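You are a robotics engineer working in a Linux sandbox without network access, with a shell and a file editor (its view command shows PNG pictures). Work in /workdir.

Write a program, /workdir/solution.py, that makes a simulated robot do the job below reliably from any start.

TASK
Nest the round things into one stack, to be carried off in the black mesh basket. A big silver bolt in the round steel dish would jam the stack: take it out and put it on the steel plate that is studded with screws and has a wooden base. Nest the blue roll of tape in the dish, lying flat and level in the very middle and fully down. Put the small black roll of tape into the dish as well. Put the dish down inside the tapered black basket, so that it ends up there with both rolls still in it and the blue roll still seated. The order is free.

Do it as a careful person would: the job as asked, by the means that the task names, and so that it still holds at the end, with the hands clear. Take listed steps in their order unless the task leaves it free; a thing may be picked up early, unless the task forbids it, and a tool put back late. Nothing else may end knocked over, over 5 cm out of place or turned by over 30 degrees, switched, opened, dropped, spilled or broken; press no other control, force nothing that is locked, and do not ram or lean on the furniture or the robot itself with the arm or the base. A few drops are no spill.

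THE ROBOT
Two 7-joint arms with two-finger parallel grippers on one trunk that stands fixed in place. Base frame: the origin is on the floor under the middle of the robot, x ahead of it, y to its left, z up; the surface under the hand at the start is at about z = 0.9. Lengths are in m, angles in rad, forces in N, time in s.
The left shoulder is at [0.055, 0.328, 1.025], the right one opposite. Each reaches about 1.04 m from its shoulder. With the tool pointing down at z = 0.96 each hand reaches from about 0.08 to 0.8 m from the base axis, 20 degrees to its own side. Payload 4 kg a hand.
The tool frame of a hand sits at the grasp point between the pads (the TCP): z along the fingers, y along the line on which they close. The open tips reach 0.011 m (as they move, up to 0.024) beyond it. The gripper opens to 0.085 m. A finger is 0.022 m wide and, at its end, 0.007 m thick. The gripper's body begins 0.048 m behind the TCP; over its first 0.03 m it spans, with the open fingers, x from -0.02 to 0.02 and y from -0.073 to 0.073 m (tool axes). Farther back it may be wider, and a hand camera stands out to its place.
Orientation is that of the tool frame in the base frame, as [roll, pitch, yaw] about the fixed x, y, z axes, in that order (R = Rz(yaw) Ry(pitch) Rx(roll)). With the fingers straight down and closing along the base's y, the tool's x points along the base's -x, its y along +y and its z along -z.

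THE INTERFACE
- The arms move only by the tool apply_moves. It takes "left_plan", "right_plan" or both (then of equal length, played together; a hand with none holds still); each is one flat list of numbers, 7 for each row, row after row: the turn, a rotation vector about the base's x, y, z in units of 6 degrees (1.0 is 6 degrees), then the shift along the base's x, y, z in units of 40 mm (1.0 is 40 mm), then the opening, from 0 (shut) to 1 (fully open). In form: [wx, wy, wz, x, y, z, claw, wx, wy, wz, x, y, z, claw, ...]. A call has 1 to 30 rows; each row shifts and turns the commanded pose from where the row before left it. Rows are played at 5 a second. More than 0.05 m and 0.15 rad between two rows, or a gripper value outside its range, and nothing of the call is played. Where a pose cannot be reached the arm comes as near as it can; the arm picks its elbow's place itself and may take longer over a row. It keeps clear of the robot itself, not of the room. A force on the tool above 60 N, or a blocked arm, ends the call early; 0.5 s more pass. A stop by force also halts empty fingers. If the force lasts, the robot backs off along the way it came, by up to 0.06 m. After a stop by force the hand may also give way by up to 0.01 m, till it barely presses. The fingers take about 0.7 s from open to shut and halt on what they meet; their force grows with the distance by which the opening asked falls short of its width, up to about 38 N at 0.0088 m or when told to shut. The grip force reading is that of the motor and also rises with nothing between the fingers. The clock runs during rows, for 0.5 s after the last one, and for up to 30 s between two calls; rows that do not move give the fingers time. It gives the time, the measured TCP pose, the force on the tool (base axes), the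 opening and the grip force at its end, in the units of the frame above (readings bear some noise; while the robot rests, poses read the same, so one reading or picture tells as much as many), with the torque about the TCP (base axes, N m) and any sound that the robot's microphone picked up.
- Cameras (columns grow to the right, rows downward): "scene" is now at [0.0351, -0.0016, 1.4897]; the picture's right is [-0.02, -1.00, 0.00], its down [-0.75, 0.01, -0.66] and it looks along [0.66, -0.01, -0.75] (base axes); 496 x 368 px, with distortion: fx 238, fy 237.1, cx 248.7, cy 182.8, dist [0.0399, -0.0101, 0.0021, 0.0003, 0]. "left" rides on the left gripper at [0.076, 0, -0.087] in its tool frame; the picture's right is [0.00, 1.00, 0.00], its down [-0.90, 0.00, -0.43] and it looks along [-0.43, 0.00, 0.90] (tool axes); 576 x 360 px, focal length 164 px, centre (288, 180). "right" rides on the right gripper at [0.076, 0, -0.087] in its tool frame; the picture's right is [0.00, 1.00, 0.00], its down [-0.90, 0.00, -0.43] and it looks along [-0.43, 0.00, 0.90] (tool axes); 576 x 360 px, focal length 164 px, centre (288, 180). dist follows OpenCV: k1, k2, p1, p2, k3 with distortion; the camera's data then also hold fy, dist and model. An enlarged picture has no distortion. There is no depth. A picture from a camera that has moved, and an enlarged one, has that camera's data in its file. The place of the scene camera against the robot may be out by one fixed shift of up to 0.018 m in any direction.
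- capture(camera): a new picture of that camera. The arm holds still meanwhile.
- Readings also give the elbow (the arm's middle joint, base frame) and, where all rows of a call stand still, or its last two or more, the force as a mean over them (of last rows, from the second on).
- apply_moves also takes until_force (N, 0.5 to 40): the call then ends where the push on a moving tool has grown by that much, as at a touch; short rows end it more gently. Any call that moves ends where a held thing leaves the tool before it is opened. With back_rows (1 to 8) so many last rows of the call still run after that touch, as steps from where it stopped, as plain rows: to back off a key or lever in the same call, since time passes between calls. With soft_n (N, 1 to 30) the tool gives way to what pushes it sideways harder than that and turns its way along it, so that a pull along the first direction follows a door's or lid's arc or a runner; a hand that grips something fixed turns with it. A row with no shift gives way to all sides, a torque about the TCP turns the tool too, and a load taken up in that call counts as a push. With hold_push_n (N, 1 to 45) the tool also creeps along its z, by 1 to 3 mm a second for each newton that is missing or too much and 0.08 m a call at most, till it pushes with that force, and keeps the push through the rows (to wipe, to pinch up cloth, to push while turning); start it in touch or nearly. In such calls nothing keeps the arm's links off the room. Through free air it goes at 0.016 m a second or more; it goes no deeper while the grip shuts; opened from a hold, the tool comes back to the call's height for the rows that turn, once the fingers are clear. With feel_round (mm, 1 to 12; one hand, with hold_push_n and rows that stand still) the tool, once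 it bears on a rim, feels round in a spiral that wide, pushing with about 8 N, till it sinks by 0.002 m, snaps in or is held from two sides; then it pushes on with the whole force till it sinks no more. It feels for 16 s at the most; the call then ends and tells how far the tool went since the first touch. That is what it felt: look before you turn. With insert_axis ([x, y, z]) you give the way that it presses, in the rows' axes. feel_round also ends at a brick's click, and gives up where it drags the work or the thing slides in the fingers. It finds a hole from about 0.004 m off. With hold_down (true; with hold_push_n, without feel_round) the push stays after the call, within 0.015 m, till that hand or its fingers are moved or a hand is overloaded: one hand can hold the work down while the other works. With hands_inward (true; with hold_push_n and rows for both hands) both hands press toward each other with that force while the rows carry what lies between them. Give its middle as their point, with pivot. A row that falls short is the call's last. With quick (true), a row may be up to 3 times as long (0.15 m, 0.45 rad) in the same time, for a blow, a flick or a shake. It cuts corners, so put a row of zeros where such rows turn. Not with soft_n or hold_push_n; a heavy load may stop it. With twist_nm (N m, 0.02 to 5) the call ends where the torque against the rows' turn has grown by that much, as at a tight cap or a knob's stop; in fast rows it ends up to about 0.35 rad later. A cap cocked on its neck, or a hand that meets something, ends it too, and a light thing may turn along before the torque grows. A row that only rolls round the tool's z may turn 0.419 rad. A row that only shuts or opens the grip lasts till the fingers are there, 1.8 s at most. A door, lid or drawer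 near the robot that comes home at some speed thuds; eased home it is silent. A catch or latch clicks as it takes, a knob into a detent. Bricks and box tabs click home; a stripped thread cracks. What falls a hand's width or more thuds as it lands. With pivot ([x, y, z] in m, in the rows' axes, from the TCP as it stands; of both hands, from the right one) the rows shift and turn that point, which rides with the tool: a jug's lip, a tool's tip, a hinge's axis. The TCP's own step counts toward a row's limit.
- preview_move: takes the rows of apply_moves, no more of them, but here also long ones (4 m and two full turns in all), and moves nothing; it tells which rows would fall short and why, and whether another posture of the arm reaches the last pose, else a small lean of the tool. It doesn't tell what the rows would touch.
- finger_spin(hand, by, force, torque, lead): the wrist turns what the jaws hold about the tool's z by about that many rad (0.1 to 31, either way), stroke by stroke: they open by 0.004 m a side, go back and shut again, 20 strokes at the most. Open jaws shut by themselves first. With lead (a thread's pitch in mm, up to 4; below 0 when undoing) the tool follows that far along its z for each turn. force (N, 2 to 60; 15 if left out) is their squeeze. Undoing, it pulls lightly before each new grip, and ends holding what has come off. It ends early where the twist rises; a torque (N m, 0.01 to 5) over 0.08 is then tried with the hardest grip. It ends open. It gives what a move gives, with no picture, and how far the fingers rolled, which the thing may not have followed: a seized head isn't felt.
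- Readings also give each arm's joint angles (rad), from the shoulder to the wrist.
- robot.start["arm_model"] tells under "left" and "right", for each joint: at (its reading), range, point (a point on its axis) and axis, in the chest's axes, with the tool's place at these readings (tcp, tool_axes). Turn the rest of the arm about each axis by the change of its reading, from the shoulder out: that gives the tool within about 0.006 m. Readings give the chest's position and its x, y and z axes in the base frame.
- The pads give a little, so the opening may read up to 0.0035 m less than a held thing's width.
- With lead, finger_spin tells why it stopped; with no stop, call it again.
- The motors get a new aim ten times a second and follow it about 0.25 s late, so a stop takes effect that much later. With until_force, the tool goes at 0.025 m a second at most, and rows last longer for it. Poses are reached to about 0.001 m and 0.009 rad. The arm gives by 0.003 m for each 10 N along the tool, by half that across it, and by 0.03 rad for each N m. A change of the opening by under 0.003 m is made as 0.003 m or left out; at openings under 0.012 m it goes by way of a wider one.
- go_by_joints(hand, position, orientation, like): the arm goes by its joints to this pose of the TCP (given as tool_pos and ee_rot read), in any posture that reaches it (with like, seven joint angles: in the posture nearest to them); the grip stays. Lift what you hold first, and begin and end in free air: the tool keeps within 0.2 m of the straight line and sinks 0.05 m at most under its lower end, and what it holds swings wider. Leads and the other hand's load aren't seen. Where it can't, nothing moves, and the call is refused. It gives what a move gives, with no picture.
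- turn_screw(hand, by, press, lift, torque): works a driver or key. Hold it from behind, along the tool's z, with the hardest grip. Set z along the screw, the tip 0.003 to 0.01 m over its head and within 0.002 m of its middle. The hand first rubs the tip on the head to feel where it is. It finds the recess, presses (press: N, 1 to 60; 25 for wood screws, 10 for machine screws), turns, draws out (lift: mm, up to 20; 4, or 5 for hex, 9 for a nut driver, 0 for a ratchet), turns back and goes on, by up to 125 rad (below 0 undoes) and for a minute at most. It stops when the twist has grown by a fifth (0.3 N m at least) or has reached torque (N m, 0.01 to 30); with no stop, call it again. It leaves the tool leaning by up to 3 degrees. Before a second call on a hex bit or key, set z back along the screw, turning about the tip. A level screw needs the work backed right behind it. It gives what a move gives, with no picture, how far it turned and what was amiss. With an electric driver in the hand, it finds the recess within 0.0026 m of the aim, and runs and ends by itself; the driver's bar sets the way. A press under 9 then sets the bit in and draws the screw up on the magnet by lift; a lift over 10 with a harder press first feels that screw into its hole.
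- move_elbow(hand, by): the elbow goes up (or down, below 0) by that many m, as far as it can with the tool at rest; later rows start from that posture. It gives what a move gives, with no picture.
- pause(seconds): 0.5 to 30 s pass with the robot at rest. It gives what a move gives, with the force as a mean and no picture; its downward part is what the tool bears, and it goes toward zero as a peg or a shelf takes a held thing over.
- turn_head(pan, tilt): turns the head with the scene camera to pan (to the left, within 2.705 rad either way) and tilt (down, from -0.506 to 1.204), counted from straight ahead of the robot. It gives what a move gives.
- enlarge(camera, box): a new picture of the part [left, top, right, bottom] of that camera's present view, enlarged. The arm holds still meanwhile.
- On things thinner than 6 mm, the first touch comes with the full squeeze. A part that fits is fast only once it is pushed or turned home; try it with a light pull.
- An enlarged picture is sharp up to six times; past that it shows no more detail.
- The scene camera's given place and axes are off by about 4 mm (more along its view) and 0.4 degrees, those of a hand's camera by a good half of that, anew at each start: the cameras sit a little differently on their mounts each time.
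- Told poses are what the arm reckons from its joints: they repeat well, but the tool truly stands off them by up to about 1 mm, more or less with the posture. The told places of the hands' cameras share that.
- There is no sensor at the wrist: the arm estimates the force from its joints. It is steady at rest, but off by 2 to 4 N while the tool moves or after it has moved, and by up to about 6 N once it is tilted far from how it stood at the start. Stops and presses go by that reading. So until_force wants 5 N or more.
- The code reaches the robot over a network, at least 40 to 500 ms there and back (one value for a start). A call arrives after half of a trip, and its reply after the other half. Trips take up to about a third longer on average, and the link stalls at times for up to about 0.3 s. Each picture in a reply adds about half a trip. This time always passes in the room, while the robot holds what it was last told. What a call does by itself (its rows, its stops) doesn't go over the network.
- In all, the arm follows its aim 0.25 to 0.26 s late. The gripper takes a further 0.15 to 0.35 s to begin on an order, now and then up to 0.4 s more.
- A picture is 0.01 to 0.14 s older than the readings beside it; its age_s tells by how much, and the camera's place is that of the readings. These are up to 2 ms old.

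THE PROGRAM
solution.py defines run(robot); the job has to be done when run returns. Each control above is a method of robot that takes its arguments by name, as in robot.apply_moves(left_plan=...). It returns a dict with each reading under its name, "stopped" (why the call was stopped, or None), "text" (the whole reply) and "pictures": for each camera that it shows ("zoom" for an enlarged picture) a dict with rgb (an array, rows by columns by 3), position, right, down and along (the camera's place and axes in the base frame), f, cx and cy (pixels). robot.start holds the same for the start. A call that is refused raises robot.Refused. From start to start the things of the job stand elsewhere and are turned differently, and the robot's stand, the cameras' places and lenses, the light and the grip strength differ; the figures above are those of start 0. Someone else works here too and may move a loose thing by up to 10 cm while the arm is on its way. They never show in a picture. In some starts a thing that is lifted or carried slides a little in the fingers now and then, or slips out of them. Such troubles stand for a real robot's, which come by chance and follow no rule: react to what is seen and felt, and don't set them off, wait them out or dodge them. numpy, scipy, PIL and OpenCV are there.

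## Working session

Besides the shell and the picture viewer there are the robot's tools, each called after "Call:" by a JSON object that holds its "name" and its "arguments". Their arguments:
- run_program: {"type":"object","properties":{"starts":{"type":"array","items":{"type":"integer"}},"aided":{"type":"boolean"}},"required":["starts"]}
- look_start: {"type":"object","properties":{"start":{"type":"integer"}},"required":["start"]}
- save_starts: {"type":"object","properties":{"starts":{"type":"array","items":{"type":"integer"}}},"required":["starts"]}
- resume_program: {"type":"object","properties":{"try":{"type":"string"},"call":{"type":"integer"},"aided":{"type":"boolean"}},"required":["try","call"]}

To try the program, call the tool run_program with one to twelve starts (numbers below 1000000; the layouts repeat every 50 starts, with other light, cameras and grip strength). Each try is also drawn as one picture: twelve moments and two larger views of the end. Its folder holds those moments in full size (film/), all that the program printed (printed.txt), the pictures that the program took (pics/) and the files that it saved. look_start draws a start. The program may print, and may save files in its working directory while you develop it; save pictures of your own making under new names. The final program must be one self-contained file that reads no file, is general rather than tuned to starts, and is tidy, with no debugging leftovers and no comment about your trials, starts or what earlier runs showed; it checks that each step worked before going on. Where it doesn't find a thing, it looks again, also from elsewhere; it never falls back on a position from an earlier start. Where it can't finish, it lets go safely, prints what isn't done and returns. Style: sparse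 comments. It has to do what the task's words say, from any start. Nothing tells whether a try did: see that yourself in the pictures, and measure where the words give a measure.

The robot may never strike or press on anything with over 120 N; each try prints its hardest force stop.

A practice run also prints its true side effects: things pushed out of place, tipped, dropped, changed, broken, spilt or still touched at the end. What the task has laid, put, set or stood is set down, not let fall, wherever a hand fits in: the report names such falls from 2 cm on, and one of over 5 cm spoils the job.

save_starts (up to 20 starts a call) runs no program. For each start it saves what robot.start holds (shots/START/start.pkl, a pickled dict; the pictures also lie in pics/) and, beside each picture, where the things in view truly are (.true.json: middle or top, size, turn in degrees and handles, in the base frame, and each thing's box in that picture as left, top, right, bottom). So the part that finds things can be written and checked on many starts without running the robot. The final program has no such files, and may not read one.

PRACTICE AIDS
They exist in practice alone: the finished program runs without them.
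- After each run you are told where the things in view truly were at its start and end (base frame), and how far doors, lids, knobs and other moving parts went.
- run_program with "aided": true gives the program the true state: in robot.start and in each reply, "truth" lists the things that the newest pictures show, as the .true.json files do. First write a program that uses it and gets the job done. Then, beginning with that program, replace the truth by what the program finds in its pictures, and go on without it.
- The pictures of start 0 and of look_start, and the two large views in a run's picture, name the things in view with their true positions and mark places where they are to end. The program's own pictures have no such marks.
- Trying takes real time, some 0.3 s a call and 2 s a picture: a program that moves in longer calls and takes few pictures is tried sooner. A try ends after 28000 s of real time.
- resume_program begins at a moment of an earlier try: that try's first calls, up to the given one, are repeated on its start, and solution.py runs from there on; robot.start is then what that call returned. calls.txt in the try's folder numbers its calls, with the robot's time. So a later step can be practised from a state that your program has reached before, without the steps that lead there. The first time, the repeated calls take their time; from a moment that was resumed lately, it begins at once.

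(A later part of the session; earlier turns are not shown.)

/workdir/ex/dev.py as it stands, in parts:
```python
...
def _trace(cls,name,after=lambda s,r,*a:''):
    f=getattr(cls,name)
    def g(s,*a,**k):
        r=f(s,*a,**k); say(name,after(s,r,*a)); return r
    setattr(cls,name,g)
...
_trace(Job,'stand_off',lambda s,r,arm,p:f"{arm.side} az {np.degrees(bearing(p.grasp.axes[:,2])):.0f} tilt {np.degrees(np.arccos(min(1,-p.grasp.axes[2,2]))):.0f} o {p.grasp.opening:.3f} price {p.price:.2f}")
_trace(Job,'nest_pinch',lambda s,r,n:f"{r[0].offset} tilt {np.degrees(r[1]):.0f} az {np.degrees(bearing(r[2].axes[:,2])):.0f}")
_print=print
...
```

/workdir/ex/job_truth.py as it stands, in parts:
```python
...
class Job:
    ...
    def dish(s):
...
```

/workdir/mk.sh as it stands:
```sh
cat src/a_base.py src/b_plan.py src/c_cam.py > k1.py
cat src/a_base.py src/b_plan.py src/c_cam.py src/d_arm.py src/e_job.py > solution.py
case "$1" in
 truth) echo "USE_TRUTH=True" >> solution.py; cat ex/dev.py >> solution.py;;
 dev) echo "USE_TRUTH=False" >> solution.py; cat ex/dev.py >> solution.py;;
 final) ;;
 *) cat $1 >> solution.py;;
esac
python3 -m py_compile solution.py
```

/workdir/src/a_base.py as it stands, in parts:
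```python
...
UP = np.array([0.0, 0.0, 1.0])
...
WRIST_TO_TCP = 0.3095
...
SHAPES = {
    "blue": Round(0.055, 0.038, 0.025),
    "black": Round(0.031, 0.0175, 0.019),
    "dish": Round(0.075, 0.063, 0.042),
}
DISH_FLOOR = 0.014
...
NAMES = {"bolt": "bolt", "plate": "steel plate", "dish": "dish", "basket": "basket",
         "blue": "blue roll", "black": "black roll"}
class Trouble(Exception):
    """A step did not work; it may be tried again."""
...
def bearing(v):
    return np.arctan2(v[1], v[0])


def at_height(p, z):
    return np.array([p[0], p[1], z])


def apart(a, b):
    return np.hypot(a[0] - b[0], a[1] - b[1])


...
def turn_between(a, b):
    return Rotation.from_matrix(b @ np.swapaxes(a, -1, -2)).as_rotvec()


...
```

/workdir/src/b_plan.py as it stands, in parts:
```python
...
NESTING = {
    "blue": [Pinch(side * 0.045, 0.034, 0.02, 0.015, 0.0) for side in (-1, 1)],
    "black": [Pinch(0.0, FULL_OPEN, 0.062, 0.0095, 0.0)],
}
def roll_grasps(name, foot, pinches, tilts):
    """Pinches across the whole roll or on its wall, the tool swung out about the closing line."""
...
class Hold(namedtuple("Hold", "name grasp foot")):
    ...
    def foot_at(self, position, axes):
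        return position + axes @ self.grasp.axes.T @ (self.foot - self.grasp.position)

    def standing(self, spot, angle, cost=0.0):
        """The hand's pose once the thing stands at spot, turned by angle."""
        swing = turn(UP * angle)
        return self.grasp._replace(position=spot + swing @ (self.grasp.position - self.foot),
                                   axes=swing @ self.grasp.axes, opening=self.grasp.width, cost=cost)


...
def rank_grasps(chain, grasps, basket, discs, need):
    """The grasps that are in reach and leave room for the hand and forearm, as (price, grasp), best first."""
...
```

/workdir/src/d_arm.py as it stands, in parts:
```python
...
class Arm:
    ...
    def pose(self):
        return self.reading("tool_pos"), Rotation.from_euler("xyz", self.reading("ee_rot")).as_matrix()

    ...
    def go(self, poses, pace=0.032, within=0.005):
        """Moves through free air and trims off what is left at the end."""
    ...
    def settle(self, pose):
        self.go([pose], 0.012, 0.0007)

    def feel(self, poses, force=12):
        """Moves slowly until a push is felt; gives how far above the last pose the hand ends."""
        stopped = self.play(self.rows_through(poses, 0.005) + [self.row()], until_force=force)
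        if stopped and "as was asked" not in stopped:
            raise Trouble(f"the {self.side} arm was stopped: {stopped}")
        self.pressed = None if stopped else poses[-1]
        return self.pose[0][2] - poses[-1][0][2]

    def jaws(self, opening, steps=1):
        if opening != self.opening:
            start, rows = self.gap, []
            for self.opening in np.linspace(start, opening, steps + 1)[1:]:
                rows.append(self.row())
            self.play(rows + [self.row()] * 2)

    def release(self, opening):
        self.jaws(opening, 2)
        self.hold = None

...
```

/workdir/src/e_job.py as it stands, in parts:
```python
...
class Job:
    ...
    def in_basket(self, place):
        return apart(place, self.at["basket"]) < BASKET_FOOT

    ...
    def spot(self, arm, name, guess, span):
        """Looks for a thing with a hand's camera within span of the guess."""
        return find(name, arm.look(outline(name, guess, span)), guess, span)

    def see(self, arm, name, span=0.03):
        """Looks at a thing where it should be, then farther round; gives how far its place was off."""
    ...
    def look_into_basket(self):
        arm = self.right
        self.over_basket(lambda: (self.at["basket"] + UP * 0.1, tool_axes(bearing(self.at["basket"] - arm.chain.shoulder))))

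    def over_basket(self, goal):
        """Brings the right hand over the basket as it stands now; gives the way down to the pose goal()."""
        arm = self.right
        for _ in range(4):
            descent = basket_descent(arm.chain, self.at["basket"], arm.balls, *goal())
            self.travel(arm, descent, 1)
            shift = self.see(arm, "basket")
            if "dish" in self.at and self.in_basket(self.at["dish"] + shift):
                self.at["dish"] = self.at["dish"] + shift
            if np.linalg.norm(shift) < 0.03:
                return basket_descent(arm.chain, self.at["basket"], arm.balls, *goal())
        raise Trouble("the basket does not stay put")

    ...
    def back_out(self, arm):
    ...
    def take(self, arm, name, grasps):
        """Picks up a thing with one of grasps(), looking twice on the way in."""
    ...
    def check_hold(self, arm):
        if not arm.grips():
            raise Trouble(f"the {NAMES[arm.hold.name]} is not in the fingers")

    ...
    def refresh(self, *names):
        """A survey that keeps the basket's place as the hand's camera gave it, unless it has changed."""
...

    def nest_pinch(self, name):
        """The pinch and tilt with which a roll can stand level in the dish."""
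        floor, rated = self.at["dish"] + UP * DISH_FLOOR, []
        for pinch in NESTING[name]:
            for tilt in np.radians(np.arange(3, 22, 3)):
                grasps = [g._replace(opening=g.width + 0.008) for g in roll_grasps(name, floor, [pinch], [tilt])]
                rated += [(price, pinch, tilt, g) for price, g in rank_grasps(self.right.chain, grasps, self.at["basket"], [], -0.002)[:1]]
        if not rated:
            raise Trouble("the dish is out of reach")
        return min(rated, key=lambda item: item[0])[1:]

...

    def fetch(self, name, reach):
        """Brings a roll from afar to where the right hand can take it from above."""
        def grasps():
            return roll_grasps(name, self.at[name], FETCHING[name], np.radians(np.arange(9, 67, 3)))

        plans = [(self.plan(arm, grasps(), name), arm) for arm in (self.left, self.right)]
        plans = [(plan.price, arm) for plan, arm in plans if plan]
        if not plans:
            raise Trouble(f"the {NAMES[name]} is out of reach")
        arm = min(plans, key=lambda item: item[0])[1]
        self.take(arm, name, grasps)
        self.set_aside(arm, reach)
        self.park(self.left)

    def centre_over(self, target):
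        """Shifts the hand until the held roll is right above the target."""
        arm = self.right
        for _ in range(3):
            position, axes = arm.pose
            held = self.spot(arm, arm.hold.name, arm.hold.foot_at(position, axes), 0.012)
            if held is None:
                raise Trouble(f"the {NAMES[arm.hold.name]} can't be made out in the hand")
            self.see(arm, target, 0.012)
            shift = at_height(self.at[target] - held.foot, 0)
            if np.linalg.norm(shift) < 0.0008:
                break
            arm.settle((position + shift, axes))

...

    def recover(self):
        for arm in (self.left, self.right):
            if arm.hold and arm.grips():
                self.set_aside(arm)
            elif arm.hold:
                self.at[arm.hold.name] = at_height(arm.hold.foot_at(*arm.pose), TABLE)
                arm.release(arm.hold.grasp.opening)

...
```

View /workdir/v/a.png

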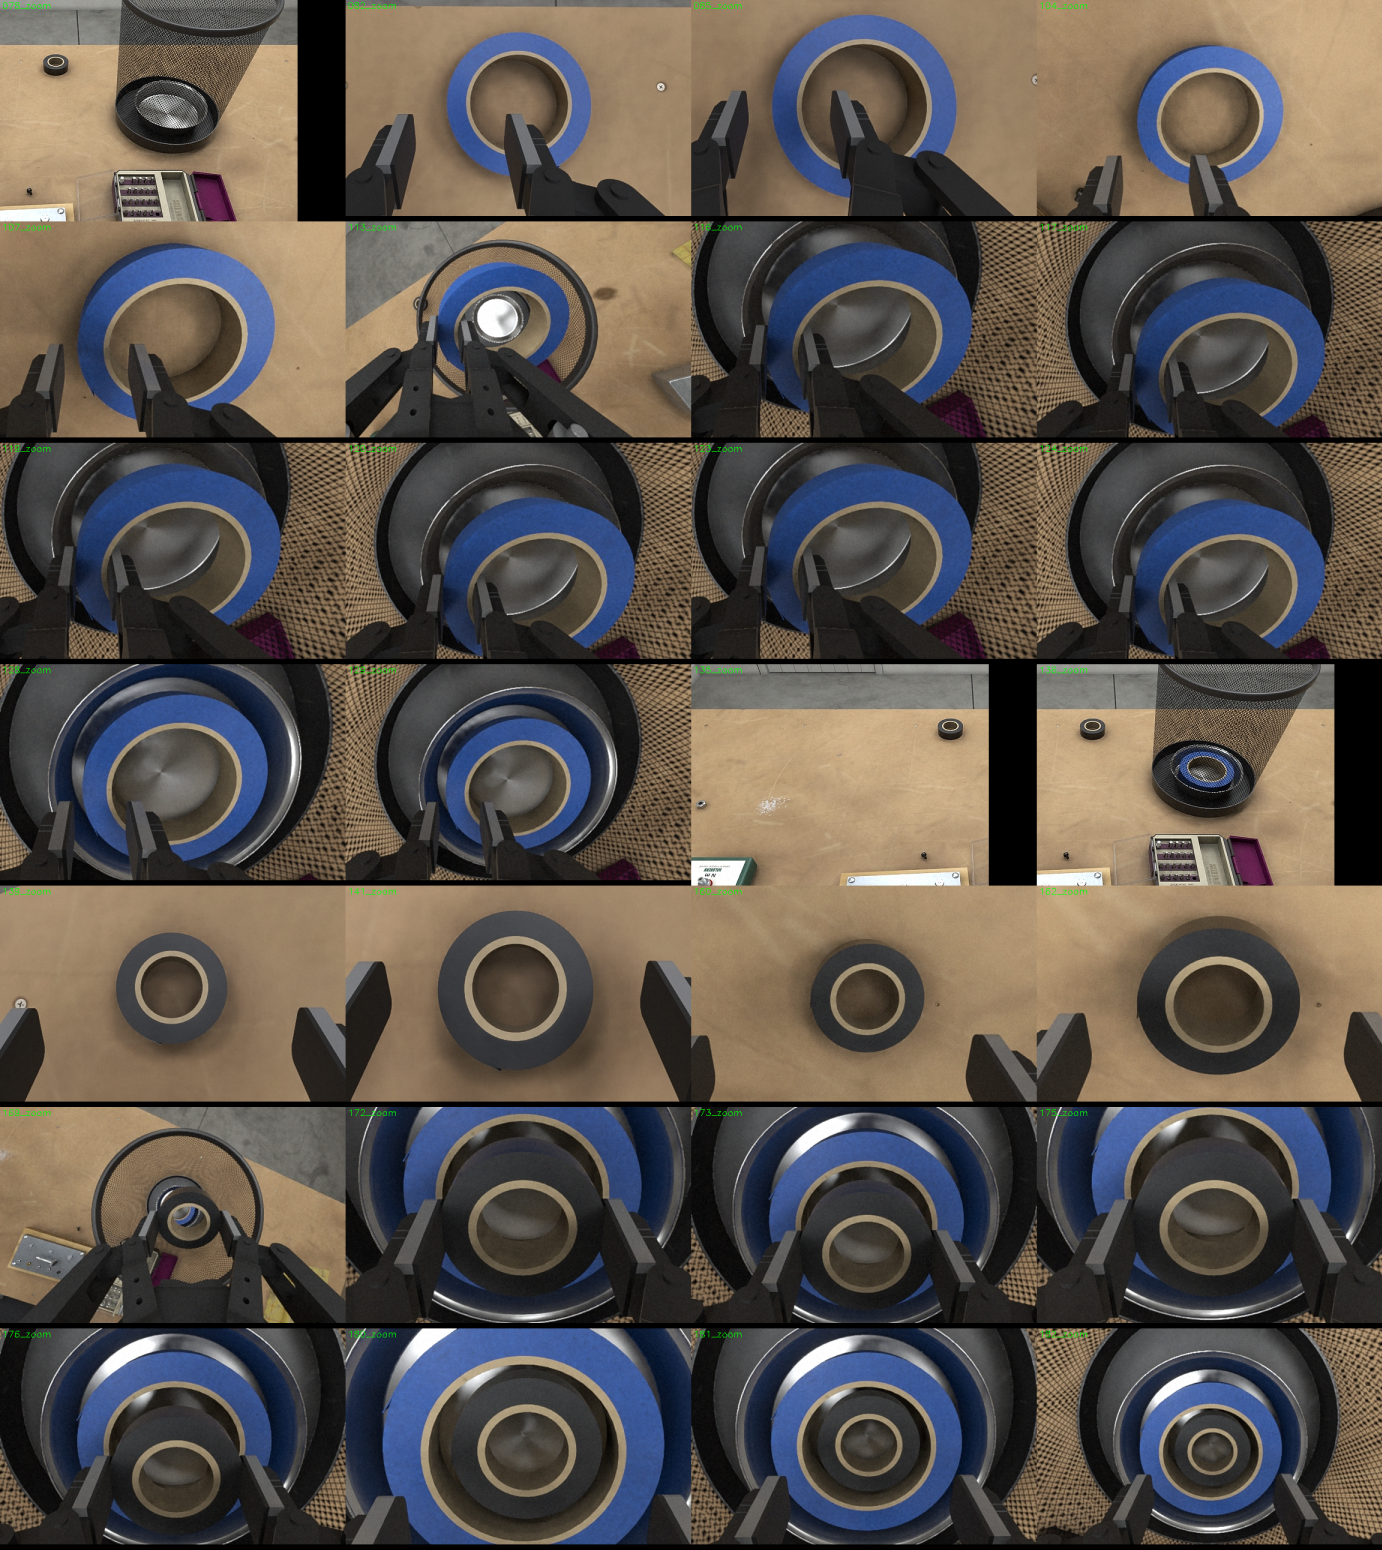

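```bash
cd /workdir && python3 - <<'EOF'
p='src/e_job.py'; s=open(p).read()
a=s.index('    def nest_pinch('); b=s.index('    def fetch(')
s=s[:a]+'''    def nest_grasp(self, name, foot):
        """The best pinch, tilt and grasp for a roll that lies level at this place in the basket."""
        rated = []
        for pinch in NESTING[name]:
            for tilt in np.radians(np.arange(3, 22, 3)):
                grasps = [g._replace(opening=g.width + 0.008) for g in roll_grasps(name, foot, [pinch], [tilt])]
                for price, grasp in rank_grasps(self.right.chain, grasps, self.at["basket"], [], -0.002)[:1]:
                    off_middle = (foot - self.at["dish"]) @ grasp.axes[:, 1]
                    rated.append((price + 60 * off_middle * np.sign(pinch.offset), pinch, tilt, grasp))
        if not rated:
            raise Trouble(f"there is no room for the hand at the {NAMES[name]}'s place in the basket")
        return min(rated, key=lambda item: item[0])[1:]

    def bring_roll(self, name):
        """Ends with the roll in the right hand, just above its place in the dish."""
        arm = self.right
        pinch, tilt, aim = self.nest_grasp(name, self.at["dish"] + UP * DISH_FLOOR)

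        def grasps():
            return roll_grasps(name, self.at[name], [pinch], [tilt])

        plan = self.plan(arm, grasps(), name)
        if plan is None or plan.price > -0.9:
            self.fetch(name, 0.655 + WRIST_TO_TCP * np.sin(tilt))
        self.take(arm, name, grasps)
        arm.way_out = []
        angle = bearing(aim.axes[:, 1]) - bearing(arm.hold.grasp.axes[:, 1])
        arm.go(self.over_basket(lambda: arm.hold.standing(self.at["dish"] + UP * (DISH_FLOOR + 0.04), angle)[:2]), 0.015)
        self.check_hold(arm)

    def retake(self, name):
        """Takes hold of a roll that lies amiss in the basket and lifts it a little."""
        arm = self.right
        pinch, _, grasp = self.nest_grasp(name, self.at[name])
        above = (grasp.position + UP * 0.045, grasp.axes)
        arm.jaws(pinch.opening if name == "black" else grasp.opening)
        if np.linalg.norm(arm.pose[0] - above[0]) < 0.025 and np.linalg.norm(turn_between(arm.pose[1], grasp.axes)) < 0.5:
            arm.go([above], 0.012)
        else:
            self.back_out(arm)
            arm.go(self.over_basket(lambda: above), 0.015)
        shift = self.see(arm, name, 0.015)
        arm.settle((above[0] + shift, grasp.axes))
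        self.pinch(arm, name, grasp._replace(position=grasp.position + shift))
        arm.go([(grasp.position + shift + UP * 0.007, grasp.axes)], 0.008)

'''+s[b:]
a=s.index('    def centre_over('); b=s.index('    def recover(')
s=s[:a]+'''    def held_foot(self):
        """Where the roll in the right hand is, as its camera sees it."""
        arm = self.right
        sighting = self.spot(arm, arm.hold.name, arm.hold.foot_at(*arm.pose), 0.015)
        if sighting is None:
            raise Trouble(f"the {NAMES[arm.hold.name]} can't be made out in the hand")
        return sighting.foot

    def bring_over(self, target):
        arm = self.right
        position, axes = arm.pose
        shift = at_height(target - self.held_foot(), 0)
        if np.linalg.norm(shift) > 0.0006:
            arm.settle((position + shift, axes))

    def lower_roll(self, height):
        """Lowers the held roll until its foot is at this height."""
        arm = self.right
        position, axes = arm.pose
        if arm.feel([(position + UP * (height - arm.hold.foot_at(position, axes)[2]), axes)], 9) > 0.016:
            raise Trouble(f"the {NAMES[arm.hold.name]} did not go down into the dish")

    def leave_roll(self, opening):
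        arm, name = self.right, self.right.hold.name
        arm.release(opening)
        position, axes = arm.pose
        self.at[name] = self.at["dish"] + UP * DISH_FLOOR
        arm.go([(position + UP * 0.045, axes)], 0.008)
        self.see(arm, name, 0.015)
        self.see(arm, "dish", 0.012)

    def seated(self, name, within):
        floor = self.at["dish"] + UP * DISH_FLOOR
        return apart(self.at[name], floor) < within and self.at[name][2] < floor[2] + 0.005

    def locate_roll(self, name):
        self.refresh(name)
        if self.in_basket(self.at[name]):
            self.look_into_basket()
            self.see(self.right, "dish")
            self.see(self.right, name)

    def nest_blue(self):
        self.locate_roll("blue")
        for _ in range(3):
            if self.in_basket(self.at["blue"]):
                self.retake("blue")
            else:
                self.bring_roll("blue")
            floor = self.at["dish"] + UP * DISH_FLOOR
            if self.right.hold.foot_at(*self.right.pose)[2] > floor[2] + 0.012:
                self.bring_over(floor)
                self.lower_roll(floor[2] + 0.008)
            self.see(self.right, "dish", 0.012)
            self.bring_over(self.at["dish"])
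            self.lower_roll(floor[2] - 0.002)
            self.leave_roll(0.0255)
            if self.seated("blue", 0.0018):
                return
        if not self.seated("blue", 0.0035):
            raise Trouble("the blue roll is not in the middle of the dish")

    def nest_black(self):
        self.locate_roll("black")
        if not self.seated("black", 0.012):
            if self.in_basket(self.at["black"]):
                self.retake("black")
            else:
                self.bring_roll("black")
            self.see(self.right, "blue", 0.012)
            self.bring_over(self.at["blue"])
            # The fingers don't fit into the blue roll's hole, so they stop just above it.
            under_tips = SHAPES["black"].height - NESTING["black"][0].depth
            self.lower_roll(self.at["dish"][2] + DISH_FLOOR + SHAPES["blue"].height + 0.0015 - under_tips)
            self.leave_roll(0.07)
        self.see(self.right, "blue", 0.012)
        if not self.seated("black", 0.012):
            raise Trouble("the black roll does not lie on the dish's floor")

'''+s[b:]
s=s.replace('''            if "dish" in self.at and self.in_basket(self.at["dish"] + shift):
                self.at["dish"] = self.at["dish"] + shift
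''','''            for name in SHAPES:
                if name in self.at and self.in_basket(self.at[name] + shift) and np.linalg.norm(shift) > 0.005:
                    self.at[name] = self.at[name] + shift
''')
open(p,'w').write(s)
p='ex/dev.py'; s=open(p).read()
s=s.replace("_trace(Job,'nest_pinch',lambda s,r,n:","_trace(Job,'nest_grasp',lambda s,r,*n:")
open(p,'w').write(s)
EOF
sh mk.sh truth
```

```text
(no output)
```

Call:
{"name": "run_program", "arguments": {"starts": [0,2,3,15,19,27], "aided": true}}

```text
start 0: the program ran to its end; ended at 511 s after 261 calls; force stops 0; side effects: none; picture: runs/016_start0/film.png
truly, at the start (base frame, m): ten millimetre bolt middle [0.63, 0.14, 0.923], turned 90.0 degrees; steel test plate middle [0.261, 0.236, 0.916], turned 74.0 degrees; masking tape middle [0.775, 0.204, 0.912], turned 178.0 degrees; steel parts dish middle [0.63, 0.14, 0.921], turned 90.0 degrees; insulating tape middle [0.781, -0.004, 0.909], turned 37.0 degrees; waste paper basket middle [0.634, -0.221, 1.045], turned -13.0 degrees; hex socket screw middle [0.3, 0.272, 0.928], turned 74.0 degrees; gauge spindle middle [0.34, 0.459, 0.937], turned to 0.0 degrees (shut 0.0, open 122.0); red peak hand middle [0.334, 0.452, 0.932], turned to 0.0 degrees (shut 0.0, open 124.0); star screw middle [0.292, 0.243, 0.928], turned 74.0 degrees; big hex bolt middle [0.252, 0.301, 0.928], turned 74.0 degrees; back cover screw middle [0.272, -0.452, 0.941], turned 90.0 degrees; purple case lid middle [0.333, -0.228, 0.909], turned to 190.6 degrees (shut 0.0, open 191.0); torque gauge middle [0.34, 0.46, 0.915], turned 90.0 degrees; slotted screw middle [0.284, 0.214, 0.928], turned 74.0 degrees; middle hex bolt middle [0.236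, 0.243, 0.928], turned 74.0 degrees
truly, at the end (base frame, m): ten millimetre bolt middle [0.261, 0.235, 0.939], turned 73.0 degrees; steel test plate middle [0.261, 0.236, 0.916], turned 74.0 degrees; masking tape middle [0.641, -0.228, 0.93], turned 42.0 degrees; steel parts dish middle [0.639, -0.226, 0.925], turned -26.0 degrees; insulating tape middle [0.781, -0.004, 0.909], turned 37.0 degrees; waste paper basket middle [0.639, -0.23, 1.045], turned -15.0 degrees; box cover plate middle [0.3, -0.5, 0.941], turned 90.0 degrees; gauge spindle middle [0.34, 0.459, 0.937], turned to 0.0 degrees (shut 0.0, open 122.0); red peak hand middle [0.334, 0.452, 0.932], turned to 0.0 degrees (shut 0.0, open 124.0); die-cast box middle [0.3, -0.5, 0.92], turned 90.0 degrees; torque gauge middle [0.34, 0.46, 0.915], turned 90.0 degrees; sheared bolt head middle [0.47, 0.565, 0.905], turned 105.0 degrees; ten millimetre nut middle [0.55, 0.565, 0.904], turned 90.0 degrees; lid middle [0.23, -0.82, 1.053], turned 110.0 degrees; ten millimetre washer middle [0.58, 0.615, 0.901], turned 115.0 degrees; yellow rag middle [0.47, -0.76, 0.903], its own corners [[0.615, -0.865, 0.902], [0.58, -0.628, 0.904], [0.327, -0.657, 0.901], [0.359, -0.901, 0.903]], 95% lying open
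truly, parts that move: gauge spindle turns from 0 (shut) to 122 (open) degrees: 0 at the start, 0 to 0 on the way, 0 at the end; red peak hand turns from 0 (shut) to 124 (open) degrees: 0 at the start, 0 to 0 on the way, 0 at the end; purple case lid turns from 0 (shut) to 191 (open) degrees: 190.6 at the start, 190.6 to 190.6 on the way, 190.6 at the end; shaft clip slides from 0 (shut) to 2 (open) mm: -0 at the start, -0 to -0 on the way, -0 at the end; clear bit cover turns from 0 (shut) to 200 (open) degrees: 200 at the start, 200 to 200 on the way, 200 at the end
Trying again: the blue roll is not in the middle of the dish
Trying again: the fingers met something on the way to the blue roll
Trying again: the fingers met something on the way to the blue roll
Trying again: the fingers met something on the way to the blue roll
Not done: nest_blue

start 2: the program ran to its end; ended at 449 s after 204 calls; force stops 0; side effects: none; picture: runs/016_start2/film.png
truly, at the start (base frame, m): ten millimetre bolt middle [0.63, 0.09, 0.923], turned 90.0 degrees; steel test plate middle [0.236, 0.102, 0.916], turned -46.0 degrees; masking tape middle [0.849, 0.221, 0.912], turned 165.0 degrees; steel parts dish middle [0.63, 0.09, 0.921], turned 90.0 degrees; insulating tape middle [0.868, 0.002, 0.909], turned 52.0 degrees; waste paper basket middle [0.627, -0.345, 1.045], turned 166.0 degrees; gauge spindle middle [0.34, 0.409, 0.937], turned to 0.0 degrees (shut 0.0, open 122.0); red peak hand middle [0.334, 0.402, 0.932], turned to 0.0 degrees (shut 0.0, open 124.0); torque gauge middle [0.34, 0.41, 0.915], turned 90.0 degrees; purple case lid middle [0.333, -0.278, 0.909], turned to 190.6 degrees (shut 0.0, open 191.0); extension bar middle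 [0.273, -0.195, 0.932], turned -90.0 degrees; back cover screw middle [0.272, -0.502, 0.941], turned 90.0 degrees; ribbed cross-head bit middle [0.38, -0.161, 0.925], turned 90.0 degrees; screwdriver set case middle [0.335, -0.176, 0.919], turned 90.0 degrees; seven millimetre socket middle [0.298, -0.167, 0.923], turned 79.0 degrees; cross-head bit middle [0.357, -0.139, 0.925], turned 90.0 degrees
truly, at the end (base frame, m): ten millimetre bolt middle [0.237, 0.102, 0.939], turned 133.0 degrees; steel test plate middle [0.236, 0.102, 0.916], turned -46.0 degrees; masking tape middle [0.618, -0.356, 0.93], turned 54.0 degrees; steel parts dish middle [0.618, -0.356, 0.925], turned -34.0 degrees; insulating tape middle [0.619, -0.356, 0.927], turned 25.0 degrees; waste paper basket middle [0.624, -0.354, 1.045], turned 167.0 degrees; box cover plate middle [0.3, -0.55, 0.941], turned 90.0 degrees; die-cast box middle [0.3, -0.55, 0.92], turned 90.0 degrees; gauge spindle middle [0.34, 0.409, 0.937], turned to 0.0 degrees (shut 0.0, open 122.0); red peak hand middle [0.334, 0.402, 0.932], turned to 0.0 degrees (shut 0.0, open 124.0); sheared bolt head middle [0.47, 0.515, 0.905], turned 105.0 degrees; torque gauge middle [0.34, 0.41, 0.915], turned 90.0 degrees; ten millimetre nut middle [0.55, 0.515, 0.904], turned 90.0 degrees; ten millimetre washer middle [0.58, 0.565, 0.901], turned 115.0 degrees; ratchet screwdriver middle [0.173, -0.369, 0.916], turned -3.0 degrees; purple case lid middle [0.333, -0.278, 0.909], turned to 190.6 degrees (shut 0.0, open 191.0)
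truly, parts that move: gauge spindle turns from 0 (shut) to 122 (open) degrees: 0 at the start, 0 to 0 on the way, 0 at the end; red peak hand turns from 0 (shut) to 124 (open) degrees: 0 at the start, 0 to 0 on the way, 0 at the end; purple case lid turns from 0 (shut) to 191 (open) degrees: 190.6 at the start, 190.6 to 190.6 on the way, 190.6 at the end; clear bit cover turns from 0 (shut) to 200 (open) degrees: 200 at the start, 200 to 200 on the way, 200 at the end; ratchet collar turns from -24 (shut) to 24 (open) degrees: -0 at the start, -0 to -0 on the way, -0 at the end; magnetic bit holder turns from 0 (shut) to 360 (open) degrees: -0 at the start, -0 to -0 on the way, -0 at the end
Trying again: the right arm was stopped: stopped in row 11 (right hand): the held thing left the tool; the commanded pose is now the measured one
Trying again: the left arm was stopped: stopped in row 9 (left hand): the held thing left the tool; the commanded pose is now the measured one
Trying again: the left arm was stopped: stopped in row 6 (left hand): the held thing left the tool; the commanded pose is now the measured one
Trying again: the right arm was stopped: stopped in row 10 (right hand): the held thing left the tool; the commanded pose is now the measured one
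  94.0 STOP stopped in row 11 (right hand): the held thing left the tool; the commanded [0.3653, 0.5465, 1.1197] [0.5467, 0.0689, 1.0351]
 185.2 STOP stopped in row 9 (left hand): the held thing left the tool; the commanded p [0.7327, 0.321, 1.0865] [0.3657, -0.5457, 1.1197]
 213.3 STOP stopped in row 6 (left hand): the held thing left the tool; the commanded p [0.6207, 0.2592, 1.1189] [0.3655, -0.5456, 1.1199]
 288.5 STOP stopped in row 10 (right hand): the held thing left the tool; the commanded [0.3663, 0.5465, 1.1204] [0.5765, -0.0191, 1.273]

start 3: the program ran to its end; ended at 322 s after 142 calls; force stops 0; side effects: none; picture: runs/016_start3/film.png
truly, at the start (base frame, m): ten millimetre bolt middle [0.63, 0.09, 0.923], turned 90.0 degrees; steel test plate middle [0.287, 0.099, 0.916], turned 83.0 degrees; masking tape middle [0.822, 0.303, 0.912], turned -85.0 degrees; steel parts dish middle [0.63, 0.09, 0.921], turned 90.0 degrees; insulating tape middle [0.835, 0.078, 0.909], turned 15.0 degrees; waste paper basket middle [0.616, -0.271, 1.045], turned -99.0 degrees; gauge spindle middle [0.34, 0.409, 0.937], turned to 0.0 degrees (shut 0.0, open 122.0); red peak hand middle [0.334, 0.402, 0.932], turned to 0.0 degrees (shut 0.0, open 124.0); torque gauge middle [0.34, 0.41, 0.915], turned 90.0 degrees; purple case lid middle [0.333, -0.278, 0.909], turned to 190.6 degrees (shut 0.0, open 191.0); extension bar middle [0.273, -0.195, 0.932], turned -90.0 degrees; back cover screw middle [0.272, -0.502, 0.941], turned 90.0 degrees; ribbed cross-head bit middle [0.38, -0.161, 0.925], turned 90.0 degrees; screwdriver set case middle [0.335, -0.176, 0.919], turned 90.0 degrees; seven millimetre socket middle [0.298, -0.167,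 0.923], turned 79.0 degrees; hex socket screw middle [0.32, 0.14, 0.928], turned 83.0 degrees
truly, at the end (base frame, m): ten millimetre bolt middle [0.288, 0.098, 0.939], turned 82.0 degrees; steel test plate middle [0.287, 0.099, 0.916], turned 83.0 degrees; masking tape middle [0.605, -0.281, 0.93], turned 123.0 degrees; steel parts dish middle [0.606, -0.28, 0.925], turned -42.0 degrees; insulating tape middle [0.606, -0.281, 0.927], turned -7.0 degrees; waste paper basket middle [0.613, -0.278, 1.045], turned -99.0 degrees; box cover plate middle [0.3, -0.55, 0.941], turned 90.0 degrees; die-cast box middle [0.3, -0.55, 0.92], turned 90.0 degrees; gauge spindle middle [0.34, 0.409, 0.937], turned to 0.0 degrees (shut 0.0, open 122.0); red peak hand middle [0.334, 0.402, 0.932], turned to 0.0 degrees (shut 0.0, open 124.0); sheared bolt head middle [0.47, 0.515, 0.905], turned 105.0 degrees; torque gauge middle [0.34, 0.41, 0.915], turned 90.0 degrees; ten millimetre washer middle [0.58, 0.565, 0.901], turned 115.0 degrees; ratchet screwdriver middle [0.173, -0.369, 0.916], turned -3.0 degrees; purple case lid middle [0.333, -0.278, 0.909], turned to 190.6 degrees (shut 0.0, open 191.0); yellow rag middle [0.47, -0.81, 0.903], its own corners [[0.615, -0.915, 0.902], [0.58, -0.678, 0.904], [0.327, -0.707, 0.901], [0.359, -0.951, 0.903]], 95% lying open
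truly, parts that move: gauge spindle turns from 0 (shut) to 122 (open) degrees: 0 at the start, 0 to 0 on the way, 0 at the end; red peak hand turns from 0 (shut) to 124 (open) degrees: 0 at the start, 0 to 0 on the way, 0 at the end; purple case lid turns from 0 (shut) to 191 (open) degrees: 190.6 at the start, 190.6 to 190.6 on the way, 190.6 at the end; clear bit cover turns from 0 (shut) to 200 (open) degrees: 200 at the start, 200 to 200 on the way, 200 at the end; ratchet collar turns from -24 (shut) to 24 (open) degrees: -0 at the start, -0 to -0 on the way, -0 at the end; magnetic bit holder turns from 0 (shut) to 360 (open) degrees: -0 at the start, -0 to -0 on the way, -0 at the end

start 15: the program ran to its end; ended at 467 s after 207 calls; force stops 0; side effects: none; picture: runs/016_start15/film.png
truly, at the start (base frame, m): ten millimetre bolt middle [0.68, 0.09, 0.923], turned 90.0 degrees; steel test plate middle [0.25, 0.086, 0.916], turned 91.0 degrees; masking tape middle [0.889, 0.026, 0.912], turned -157.0 degrees; steel parts dish middle [0.68, 0.09, 0.921], turned 90.0 degrees; insulating tape middle [0.874, -0.222, 0.909], turned 111.0 degrees; waste paper basket middle [0.68, -0.2, 1.045], turned 90.0 degrees; gauge spindle middle [0.39, 0.409, 0.937], turned to 0.0 degrees (shut 0.0, open 122.0); red peak hand middle [0.384, 0.402, 0.932], turned to 0.0 degrees (shut 0.0, open 124.0); torque gauge middle [0.39, 0.41, 0.915], turned 90.0 degrees; purple case lid middle [0.383, -0.278, 0.909], turned to 190.6 degrees (shut 0.0, open 191.0); extension bar middle [0.323, -0.195, 0.932], turned -90.0 degrees; back cover screw middle [0.322, -0.502, 0.941], turned 90.0 degrees; ratchet collar middle [0.227, -0.308, 0.917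], turned to -0.0 degrees (shut -24.0, open 24.0); ratchet screwdriver middle [0.223, -0.369, 0.916], turned -3.0 degrees; magnetic bit holder middle [0.229, -0.261, 0.919], turned to -0.0 degrees (shut 0.0, open 360.0); seven millimetre socket middle [0.348, -0.167, 0.923], turned 79.0 degrees
truly, at the end (base frame, m): ten millimetre bolt middle [0.25, 0.087, 0.939], turned 89.0 degrees; steel test plate middle [0.25, 0.086, 0.916], turned 91.0 degrees; masking tape middle [0.682, -0.271, 0.93], turned 107.0 degrees; steel parts dish middle [0.682, -0.27, 0.925], turned -25.0 degrees; insulating tape middle [0.683, -0.271, 0.927], turned 96.0 degrees; waste paper basket middle [0.687, -0.268, 1.045], turned 90.0 degrees; box cover plate middle [0.35, -0.55, 0.941], turned 90.0 degrees; front cover screw middle [0.378, -0.598, 0.941], turned 90.0 degrees; die-cast box middle [0.35, -0.55, 0.92], turned 90.0 degrees; gauge spindle middle [0.39, 0.409, 0.937], turned to 0.0 degrees (shut 0.0, open 122.0); red peak hand middle [0.384, 0.402, 0.932], turned to 0.0 degrees (shut 0.0, open 124.0); torque gauge middle [0.39, 0.41, 0.915], turned 90.0 degrees; sheared bolt head middle [0.52, 0.515, 0.905], turned 105.0 degrees; ratchet screwdriver middle [0.223, -0.369, 0.916], turned -3.0 degrees; ten millimetre nut middle [0.6, 0.515, 0.904], turned 90.0 degrees; ten millimetre washer middle [0.63, 0.565, 0.901], turned 115.0 degrees
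truly, parts that move: gauge spindle turns from 0 (shut) to 122 (open) degrees: 0 at the start, 0 to 0 on the way, 0 at the end; red peak hand turns from 0 (shut) to 124 (open) degrees: 0 at the start, 0 to 0 on the way, 0 at the end; purple case lid turns from 0 (shut) to 191 (open) degrees: 190.6 at the start, 190.6 to 190.6 on the way, 190.6 at the end; ratchet collar turns from -24 (shut) to 24 (open) degrees: -0 at the start, -0 to -0 on the way, -0 at the end; magnetic bit holder turns from 0 (shut) to 360 (open) degrees: -0 at the start, -0 to -0 on the way, -0 at the end; clear bit cover turns from 0 (shut) to 200 (open) degrees: 200 at the start, 200 to 200 on the way, 200 at the end
Trying again: the left arm was stopped: stopped in row 12 (left hand): the held thing left the tool; the commanded pose is now the measured one
Trying again: the left arm was stopped: stopped in row 7 (left hand): the held thing left the tool; the commanded pose is now the measured one
Trying again: the left arm was stopped: stopped in row 8 (left hand): the held thing left the tool; the commanded pose is now the measured one
Trying again: the left arm was stopped: stopped in row 8 (left hand): the held thing left the tool; the commanded pose is now the measured one
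 163.3 STOP stopped in row 12 (left hand): the held thing left the tool; the commanded  [0.7502, 0.1954, 1.1022] [0.3659, -0.5494, 1.1203]
 194.6 STOP stopped in row 7 (left hand): the held thing left the tool; the commanded p [0.645, 0.1675, 1.1199] [0.3659, -0.5494, 1.1204]
 321.5 STOP stopped in row 8 (left hand): the held thing left the tool; the commanded p [0.877, -0.1707, 0.9788] [0.3664, -0.5497, 1.1198]
 354.1 STOP stopped in row 8 (left hand): the held thing left the tool; the commanded p [0.8786, -0.1585, 0.9805] [0.3664, -0.5497, 1.1198]

start 19: the program ran to its end; ended at 387 s after 164 calls; force stops 0; side effects: none; picture: runs/016_start19/film.png
truly, at the start (base frame, m): ten millimetre bolt middle [0.63, 0.04, 0.923], turned 90.0 degrees; steel test plate middle [0.266, 0.003, 0.916], turned -42.0 degrees; masking tape middle [0.752, 0.246, 0.912], turned -70.0 degrees; steel parts dish middle [0.63, 0.04, 0.921], turned 90.0 degrees; insulating tape middle [0.83, -0.199, 0.909], turned 18.0 degrees; waste paper basket middle [0.619, -0.231, 1.045], turned 84.0 degrees; gauge spindle middle [0.34, 0.359, 0.937], turned to 0.0 degrees (shut 0.0, open 122.0); red peak hand middle [0.334, 0.352, 0.932], turned to 0.0 degrees (shut 0.0, open 124.0); torque gauge middle [0.34, 0.36, 0.915], turned 90.0 degrees; purple case lid middle [0.333, -0.328, 0.909], turned to 190.6 degrees (shut 0.0, open 191.0); extension bar middle [0.273, -0.245, 0.932], turned -90.0 degrees; screwdriver set case middle [0.335, -0.226, 0.919], turned 90.0 degrees; seven millimetre socket middle [0.298, -0.217, 0.923], turned 79.0 degrees; hex bit middle [0.426, -0.189, 0.925], turned 90.0 degrees; eight millimetre socket middle [0.298, -0.201, 0.923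], turned 116.0 degrees; six millimetre socket middle [0.272, -0.217, 0.923], turned 92.0 degrees
truly, at the end (base frame, m): ten millimetre bolt middle [0.265, 0.003, 0.939], turned 137.0 degrees; steel test plate middle [0.266, 0.003, 0.916], turned -42.0 degrees; masking tape middle [0.613, -0.241, 0.93], turned 163.0 degrees; steel parts dish middle [0.613, -0.241, 0.925], turned -20.0 degrees; insulating tape middle [0.613, -0.241, 0.927], turned 70.0 degrees; waste paper basket middle [0.617, -0.238, 1.045], turned 84.0 degrees; box cover plate middle [0.3, -0.6, 0.941], turned 90.0 degrees; front cover screw middle [0.328, -0.648, 0.941], turned 90.0 degrees; die-cast box middle [0.3, -0.6, 0.92], turned 90.0 degrees; sheared bolt head middle [0.47, 0.465, 0.905], turned 105.0 degrees; gauge spindle middle [0.34, 0.359, 0.937], turned to 0.0 degrees (shut 0.0, open 122.0); red peak hand middle [0.334, 0.352, 0.932], turned to 0.0 degrees (shut 0.0, open 124.0); torque gauge middle [0.34, 0.36, 0.915], turned 90.0 degrees; ten millimetre nut middle [0.55, 0.465, 0.904], turned 90.0 degrees; ten millimetre washer middle [0.58, 0.515, 0.901], turned 115.0 degrees; purple case lid middle [0.333, -0.328, 0.909], turned to 190.6 degrees (shut 0.0, open 191.0)
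truly, parts that move: gauge spindle turns from 0 (shut) to 122 (open) degrees: 0 at the start, 0 to 0 on the way, 0 at the end; red peak hand turns from 0 (shut) to 124 (open) degrees: 0 at the start, 0 to 0 on the way, 0 at the end; purple case lid turns from 0 (shut) to 191 (open) degrees: 190.6 at the start, 190.6 to 190.6 on the way, 190.6 at the end; ratchet collar turns from -24 (shut) to 24 (open) degrees: -0 at the start, -0 to -0 on the way, -0 at the end; clear bit cover turns from 0 (shut) to 200 (open) degrees: 200 at the start, 200 to 200 on the way, 200 at the end; magnetic bit holder turns from 0 (shut) to 360 (open) degrees: -0 at the start, -0 to -0 on the way, -0 at the end
Trying again: the right arm was stopped: stopped in row 8 (right hand): the held thing left the tool; the commanded pose is now the measured one
 214.2 STOP stopped in row 8 (right hand): the held thing left the tool; the commanded  [0.3761, 0.5459, 1.1199] [0.5686, 0.0292, 1.195]

start 27: the program ran to its end; ended at 412 s after 161 calls; force stops 0; side effects: none; picture: runs/016_start27/film.png
truly, at the start (base frame, m): ten millimetre bolt middle [0.68, 0.04, 0.923], turned 90.0 degrees; steel test plate middle [0.323, 0.061, 0.916], turned -55.0 degrees; masking tape middle [0.868, 0.274, 0.912], turned -70.0 degrees; steel parts dish middle [0.68, 0.04, 0.921], turned 90.0 degrees; insulating tape middle [0.869, -0.276, 0.909], turned 53.0 degrees; waste paper basket middle [0.662, -0.298, 1.045], turned 89.0 degrees; gauge spindle middle [0.39, 0.359, 0.937], turned to 0.0 degrees (shut 0.0, open 122.0); red peak hand middle [0.384, 0.352, 0.932], turned to 0.0 degrees (shut 0.0, open 124.0); torque gauge middle [0.39, 0.36, 0.915], turned 90.0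 degrees; purple case lid middle [0.383, -0.328, 0.909], turned to 190.6 degrees (shut 0.0, open 191.0); extension bar middle [0.323, -0.245, 0.932], turned -90.0 degrees; seven millimetre socket middle [0.348, -0.217, 0.923], turned 79.0 degrees; six millimetre socket middle [0.322, -0.217, 0.923], turned 92.0 degrees; screwdriver set case middle [0.385, -0.226, 0.919], turned 90.0 degrees; eight millimetre socket middle [0.348, -0.201, 0.923], turned 116.0 degrees; five millimetre socket middle [0.296, -0.217, 0.923], turned 105.0 degrees
truly, at the end (base frame, m): ten millimetre bolt middle [0.324, 0.061, 0.939], turned 124.0 degrees; steel test plate middle [0.323, 0.061, 0.916], turned -55.0 degrees; masking tape middle [0.657, -0.303, 0.93], turned 168.0 degrees; steel parts dish middle [0.656, -0.303, 0.925], turned -35.0 degrees; insulating tape middle [0.657, -0.303, 0.927], turned 137.0 degrees; waste paper basket middle [0.659, -0.305, 1.045], turned 89.0 degrees; box cover plate middle [0.35, -0.6, 0.941], turned 90.0 degrees; front cover screw middle [0.378, -0.648, 0.941], turned 90.0 degrees; die-cast box middle [0.35, -0.6, 0.92], turned 90.0 degrees; gauge spindle middle [0.39, 0.359, 0.937], turned to 0.0 degrees (shut 0.0, open 122.0); red peak hand middle [0.384, 0.352, 0.932], turned to 0.0 degrees (shut 0.0, open 124.0); sheared bolt head middle [0.52, 0.465, 0.905], turned 105.0 degrees; torque gauge middle [0.39, 0.36, 0.915], turned 90.0 degrees; ratchet screwdriver middle [0.223, -0.419, 0.916], turned -3.0 degrees; purple case lid middle [0.383, -0.328, 0.909], turned to 190.6 degrees (shut 0.0, open 191.0); ratchet collar middle [0.227, -0.358, 0.917], turned to -0.0 degrees (shut -24.0, open 24.0)
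truly, parts that move: gauge spindle turns from 0 (shut) to 122 (open) degrees: 0 at the start, 0 to 0 on the way, 0 at the end; red peak hand turns from 0 (shut) to 124 (open) degrees: 0 at the start, 0 to 0 on the way, 0 at the end; purple case lid turns from 0 (shut) to 191 (open) degrees: 190.6 at the start, 190.6 to 190.6 on the way, 190.6 at the end; magnetic bit holder turns from 0 (shut) to 360 (open) degrees: -0 at the start, -0 to -0 on the way, -0 at the end; ratchet collar turns from -24 (shut) to 24 (open) degrees: -0 at the start, -0 to -0 on the way, -0 at the end; clear bit cover turns from 0 (shut) to 200 (open) degrees: 200 at the start, 200 to 200 on the way, 200 at the end
```

```bash
cd /workdir && grep -n "" runs/016_start0/trace.txt | sed -n '44,112p' | cut -c1-150
```

```text
44: 157.4 stand_off left az -30 tilt 12 o 0.020 price -0.73
45: 159.8 check_hold o 0.0195
46: 162.3 feel left short 0.0022 F [0.2 0.1 3.7] o 0.0195
47: 184.7 stand_off right az 56 tilt 3 o 0.034 price -1.27
48: 184.7 find 29 blue H [0.595  0.07   0.8995] 1.0 | true ([0.595, 0.07, 0.912], 0, 148.0)
49: 188.8 find 30 blue H [0.595  0.07   0.8995] 1.0 | true ([0.595, 0.07, 0.912], 0, 148.0)
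50: 191.2 feel right short -0.0003 F [ 2.1 -0.3  1.6] o 0.034
51: 192.8 check_hold o 0.0195
52: 192.8 pinch blue o 0.0195 37.7
53: 196.0 check_hold o 0.0195
54: 201.5 find 31 basket H [ 0.633 -0.232  0.9  ] 1.0 | true ([0.633, -0.232, 1.045], 0, -13.0)
55: 209.2 check_hold o 0.0195
56: 209.2 find 32 blue H [ 0.626  -0.236   0.9575] 1.0 | true ([0.626, -0.236, 0.97], 0, 44.0)
57: 213.5 feel right short -0.0005 F [ 0.9  0.4 -1.1] o 0.0195
58: 213.5 find 33 dish H [ 0.627 -0.234  0.904] 1.0 | true ([0.627, -0.234, 0.925], 0, -20.0)
59: 213.5 find 34 blue H [ 0.627  -0.233   0.9255] 1.0 | true ([0.627, -0.233, 0.938], 0, 43.0)
60: 217.0 feel right short 0.0022 F [ 0.9 -0.7  2.9] o 0.0191
61: 221.8 find 35 blue H [ 0.629  -0.233   0.9175] 1.0 | true ([0.629, -0.233, 0.93], 0, 43.0)
62: 221.8 find 36 dish H [ 0.63  -0.231  0.904] 1.0 | true ([0.63, -0.231, 0.925], 0, -22.0)
63: 221.8 nest_grasp -0.045 tilt 3 az -40
64: 225.3 find 37 blue H [ 0.629  -0.233   0.9175] 1.0 | true ([0.629, -0.233, 0.93], 0, 43.0)
65: 230.1 feel right short 0.0003 F [-0.7 -0.2  4. ] o 0.0283
66: 231.7 check_hold o 0.0189
67: 231.7 pinch blue o 0.0189 38.0
68: 233.5 find 38 dish H [ 0.63  -0.231  0.904] 1.0 | true ([0.63, -0.231, 0.925], 0, -22.0)
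69: 233.5 find 39 blue H [ 0.628  -0.235   0.9245] 1.0 | true ([0.628, -0.235, 0.937], 0, 44.0)
70: 236.9 feel right short 0.0017 F [-0.5 -2.7  5.5] o 0.0189
71: 242.3 find 40 blue H [ 0.632  -0.23    0.9175] 1.0 | true ([0.632, -0.23, 0.93], 0, 44.0)
72: 242.3 find 41 dish H [ 0.633 -0.227  0.904] 1.0 | true ([0.633, -0.227, 0.925], 0, -22.0)
73: 242.3 nest_grasp -0.045 tilt 3 az -16
74: 246.8 find 42 blue H [ 0.632  -0.23    0.9175] 1.0 | true ([0.632, -0.23, 0.93], 0, 44.0)
75: 251.6 feel right short 0.0010 F [-0.1 -2.1  1.3] o 0.0279
76: 253.2 check_hold o 0.0195
77: 253.2 pinch blue o 0.0195 37.6
78: 254.9 find 43 dish H [ 0.633 -0.227  0.904] 1.0 | true ([0.633, -0.227, 0.925], 0, -22.0)
79: 254.9 find 44 blue H [ 0.632  -0.231   0.9245] 1.0 | true ([0.632, -0.231, 0.937], 0, 44.0)
80: 259.9 feel right short 0.0023 F [ 1.5 -1.   3.7] o 0.0195
81: 265.1 find 45 blue H [ 0.633  -0.224   0.9175] 1.0 | true ([0.633, -0.224, 0.93], 0, 44.0)
82: 265.1 find 46 dish H [ 0.634 -0.22   0.904] 1.0 | true ([0.634, -0.22, 0.925], 0, -22.0)
83: 265.1 PRINT Trying again: the blue roll is not in the middle of the dish
84: 277.3 find 48 basket S [ 0.635 -0.223  0.9  ] 1.0 | true ([0.635, -0.223, 1.045], 0, -13.0)
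85: 277.3 find 50 blue S [ 0.633  -0.224   0.9175] 1.0 | true ([0.633, -0.224, 0.93], 0, 44.0)
86: 283.0 find 51 basket H [ 0.635 -0.223  0.9  ] 1.0 | true ([0.635, -0.223, 1.045], 0, -13.0)
87: 283.0 find 52 dish H [ 0.634 -0.22   0.904] 1.0 | true ([0.634, -0.22, 0.925], 0, -22.0)
88: 283.0 find 53 blue H [ 0.633  -0.224   0.9175] 1.0 | true ([0.633, -0.224, 0.93], 0, 44.0)
89: 283.0 nest_grasp -0.045 tilt 3 az -16
90: 287.5 find 54 basket H [ 0.635 -0.223  0.9  ] 1.0 | true ([0.635, -0.223, 1.045], 0, -13.0)
91: 294.0 find 55 blue H [ 0.633  -0.224   0.9175] 1.0 | true ([0.633, -0.224, 0.93], 0, 44.0)
92: 298.6 feel right short 0.0006 F [0.5 1.3 0.1] o 0.0288
93: 300.2 check_hold o 0.0195
94: 300.2 pinch blue o 0.0195 37.6
95: 302.0 find 56 dish H [ 0.634 -0.22   0.904] 1.0 | true ([0.634, -0.22, 0.925], 0, -22.0)
96: 302.0 find 57 blue H [ 0.633  -0.225   0.9245] 1.0 | true ([0.633, -0.225, 0.937], 0, 45.0)
97: 307.1 feel right short 0.0020 F [ 1.9 -2.5  6.3] o 0.0195
98: 312.3 find 58 blue H [ 0.634  -0.218   0.9175] 1.0 | true ([0.634, -0.218, 0.93], 0, 45.0)
99: 312.3 find 59 dish H [ 0.635 -0.214  0.904] 1.0 | true ([0.635, -0.214, 0.925], 0, -21.0)
100: 312.3 nest_grasp 0.045 tilt 3 az 16
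101: 321.3 find 60 basket H [ 0.636 -0.217  0.9  ] 1.0 | true ([0.636, -0.217, 1.045], 0, -13.0)
102: 328.7 find 61 blue H [ 0.634  -0.218   0.9175] 1.0 | true ([0.634, -0.218, 0.93], 0, 45.0)
103: 334.8 STOP stopped in row 11 (right hand): the force on the tool changed by as much as [0.3654, 0.5465, 1.1201] [0.6447, -0.2682, 0.9636]
104: 334.8 feel right short 0.0107 F [1.3 3.7 3.2] o 0.0283
105: 334.8 PRINT Trying again: the fingers met something on the way to the blue roll
106: 345.2 find 63 basket S [ 0.637 -0.225  0.9  ] 1.0 | true ([0.637, -0.225, 1.045], 0, -14.0)
107: 345.2 find 65 blue S [ 0.635  -0.226   0.9175] 1.0 | true ([0.635, -0.226, 0.93], 0, 44.0)
108: 351.0 find 66 basket H [ 0.637 -0.225  0.9  ] 1.0 | true ([0.637, -0.225, 1.045], 0, -14.0)
109: 351.0 find 67 dish H [ 0.636 -0.222  0.904] 1.0 | true ([0.636, -0.222, 0.925], 0, -22.0)
110: 351.0 find 68 blue H [ 0.635  -0.226   0.9175] 1.0 | true ([0.635, -0.226, 0.93], 0, 44.0)
111: 351.0 nest_grasp -0.045 tilt 3 az -16
112: 354.5 find 69 basket H [ 0.637 -0.225  0.9  ] 1.0 | true ([0.637, -0.225, 1.045], 0, -14.0)
```

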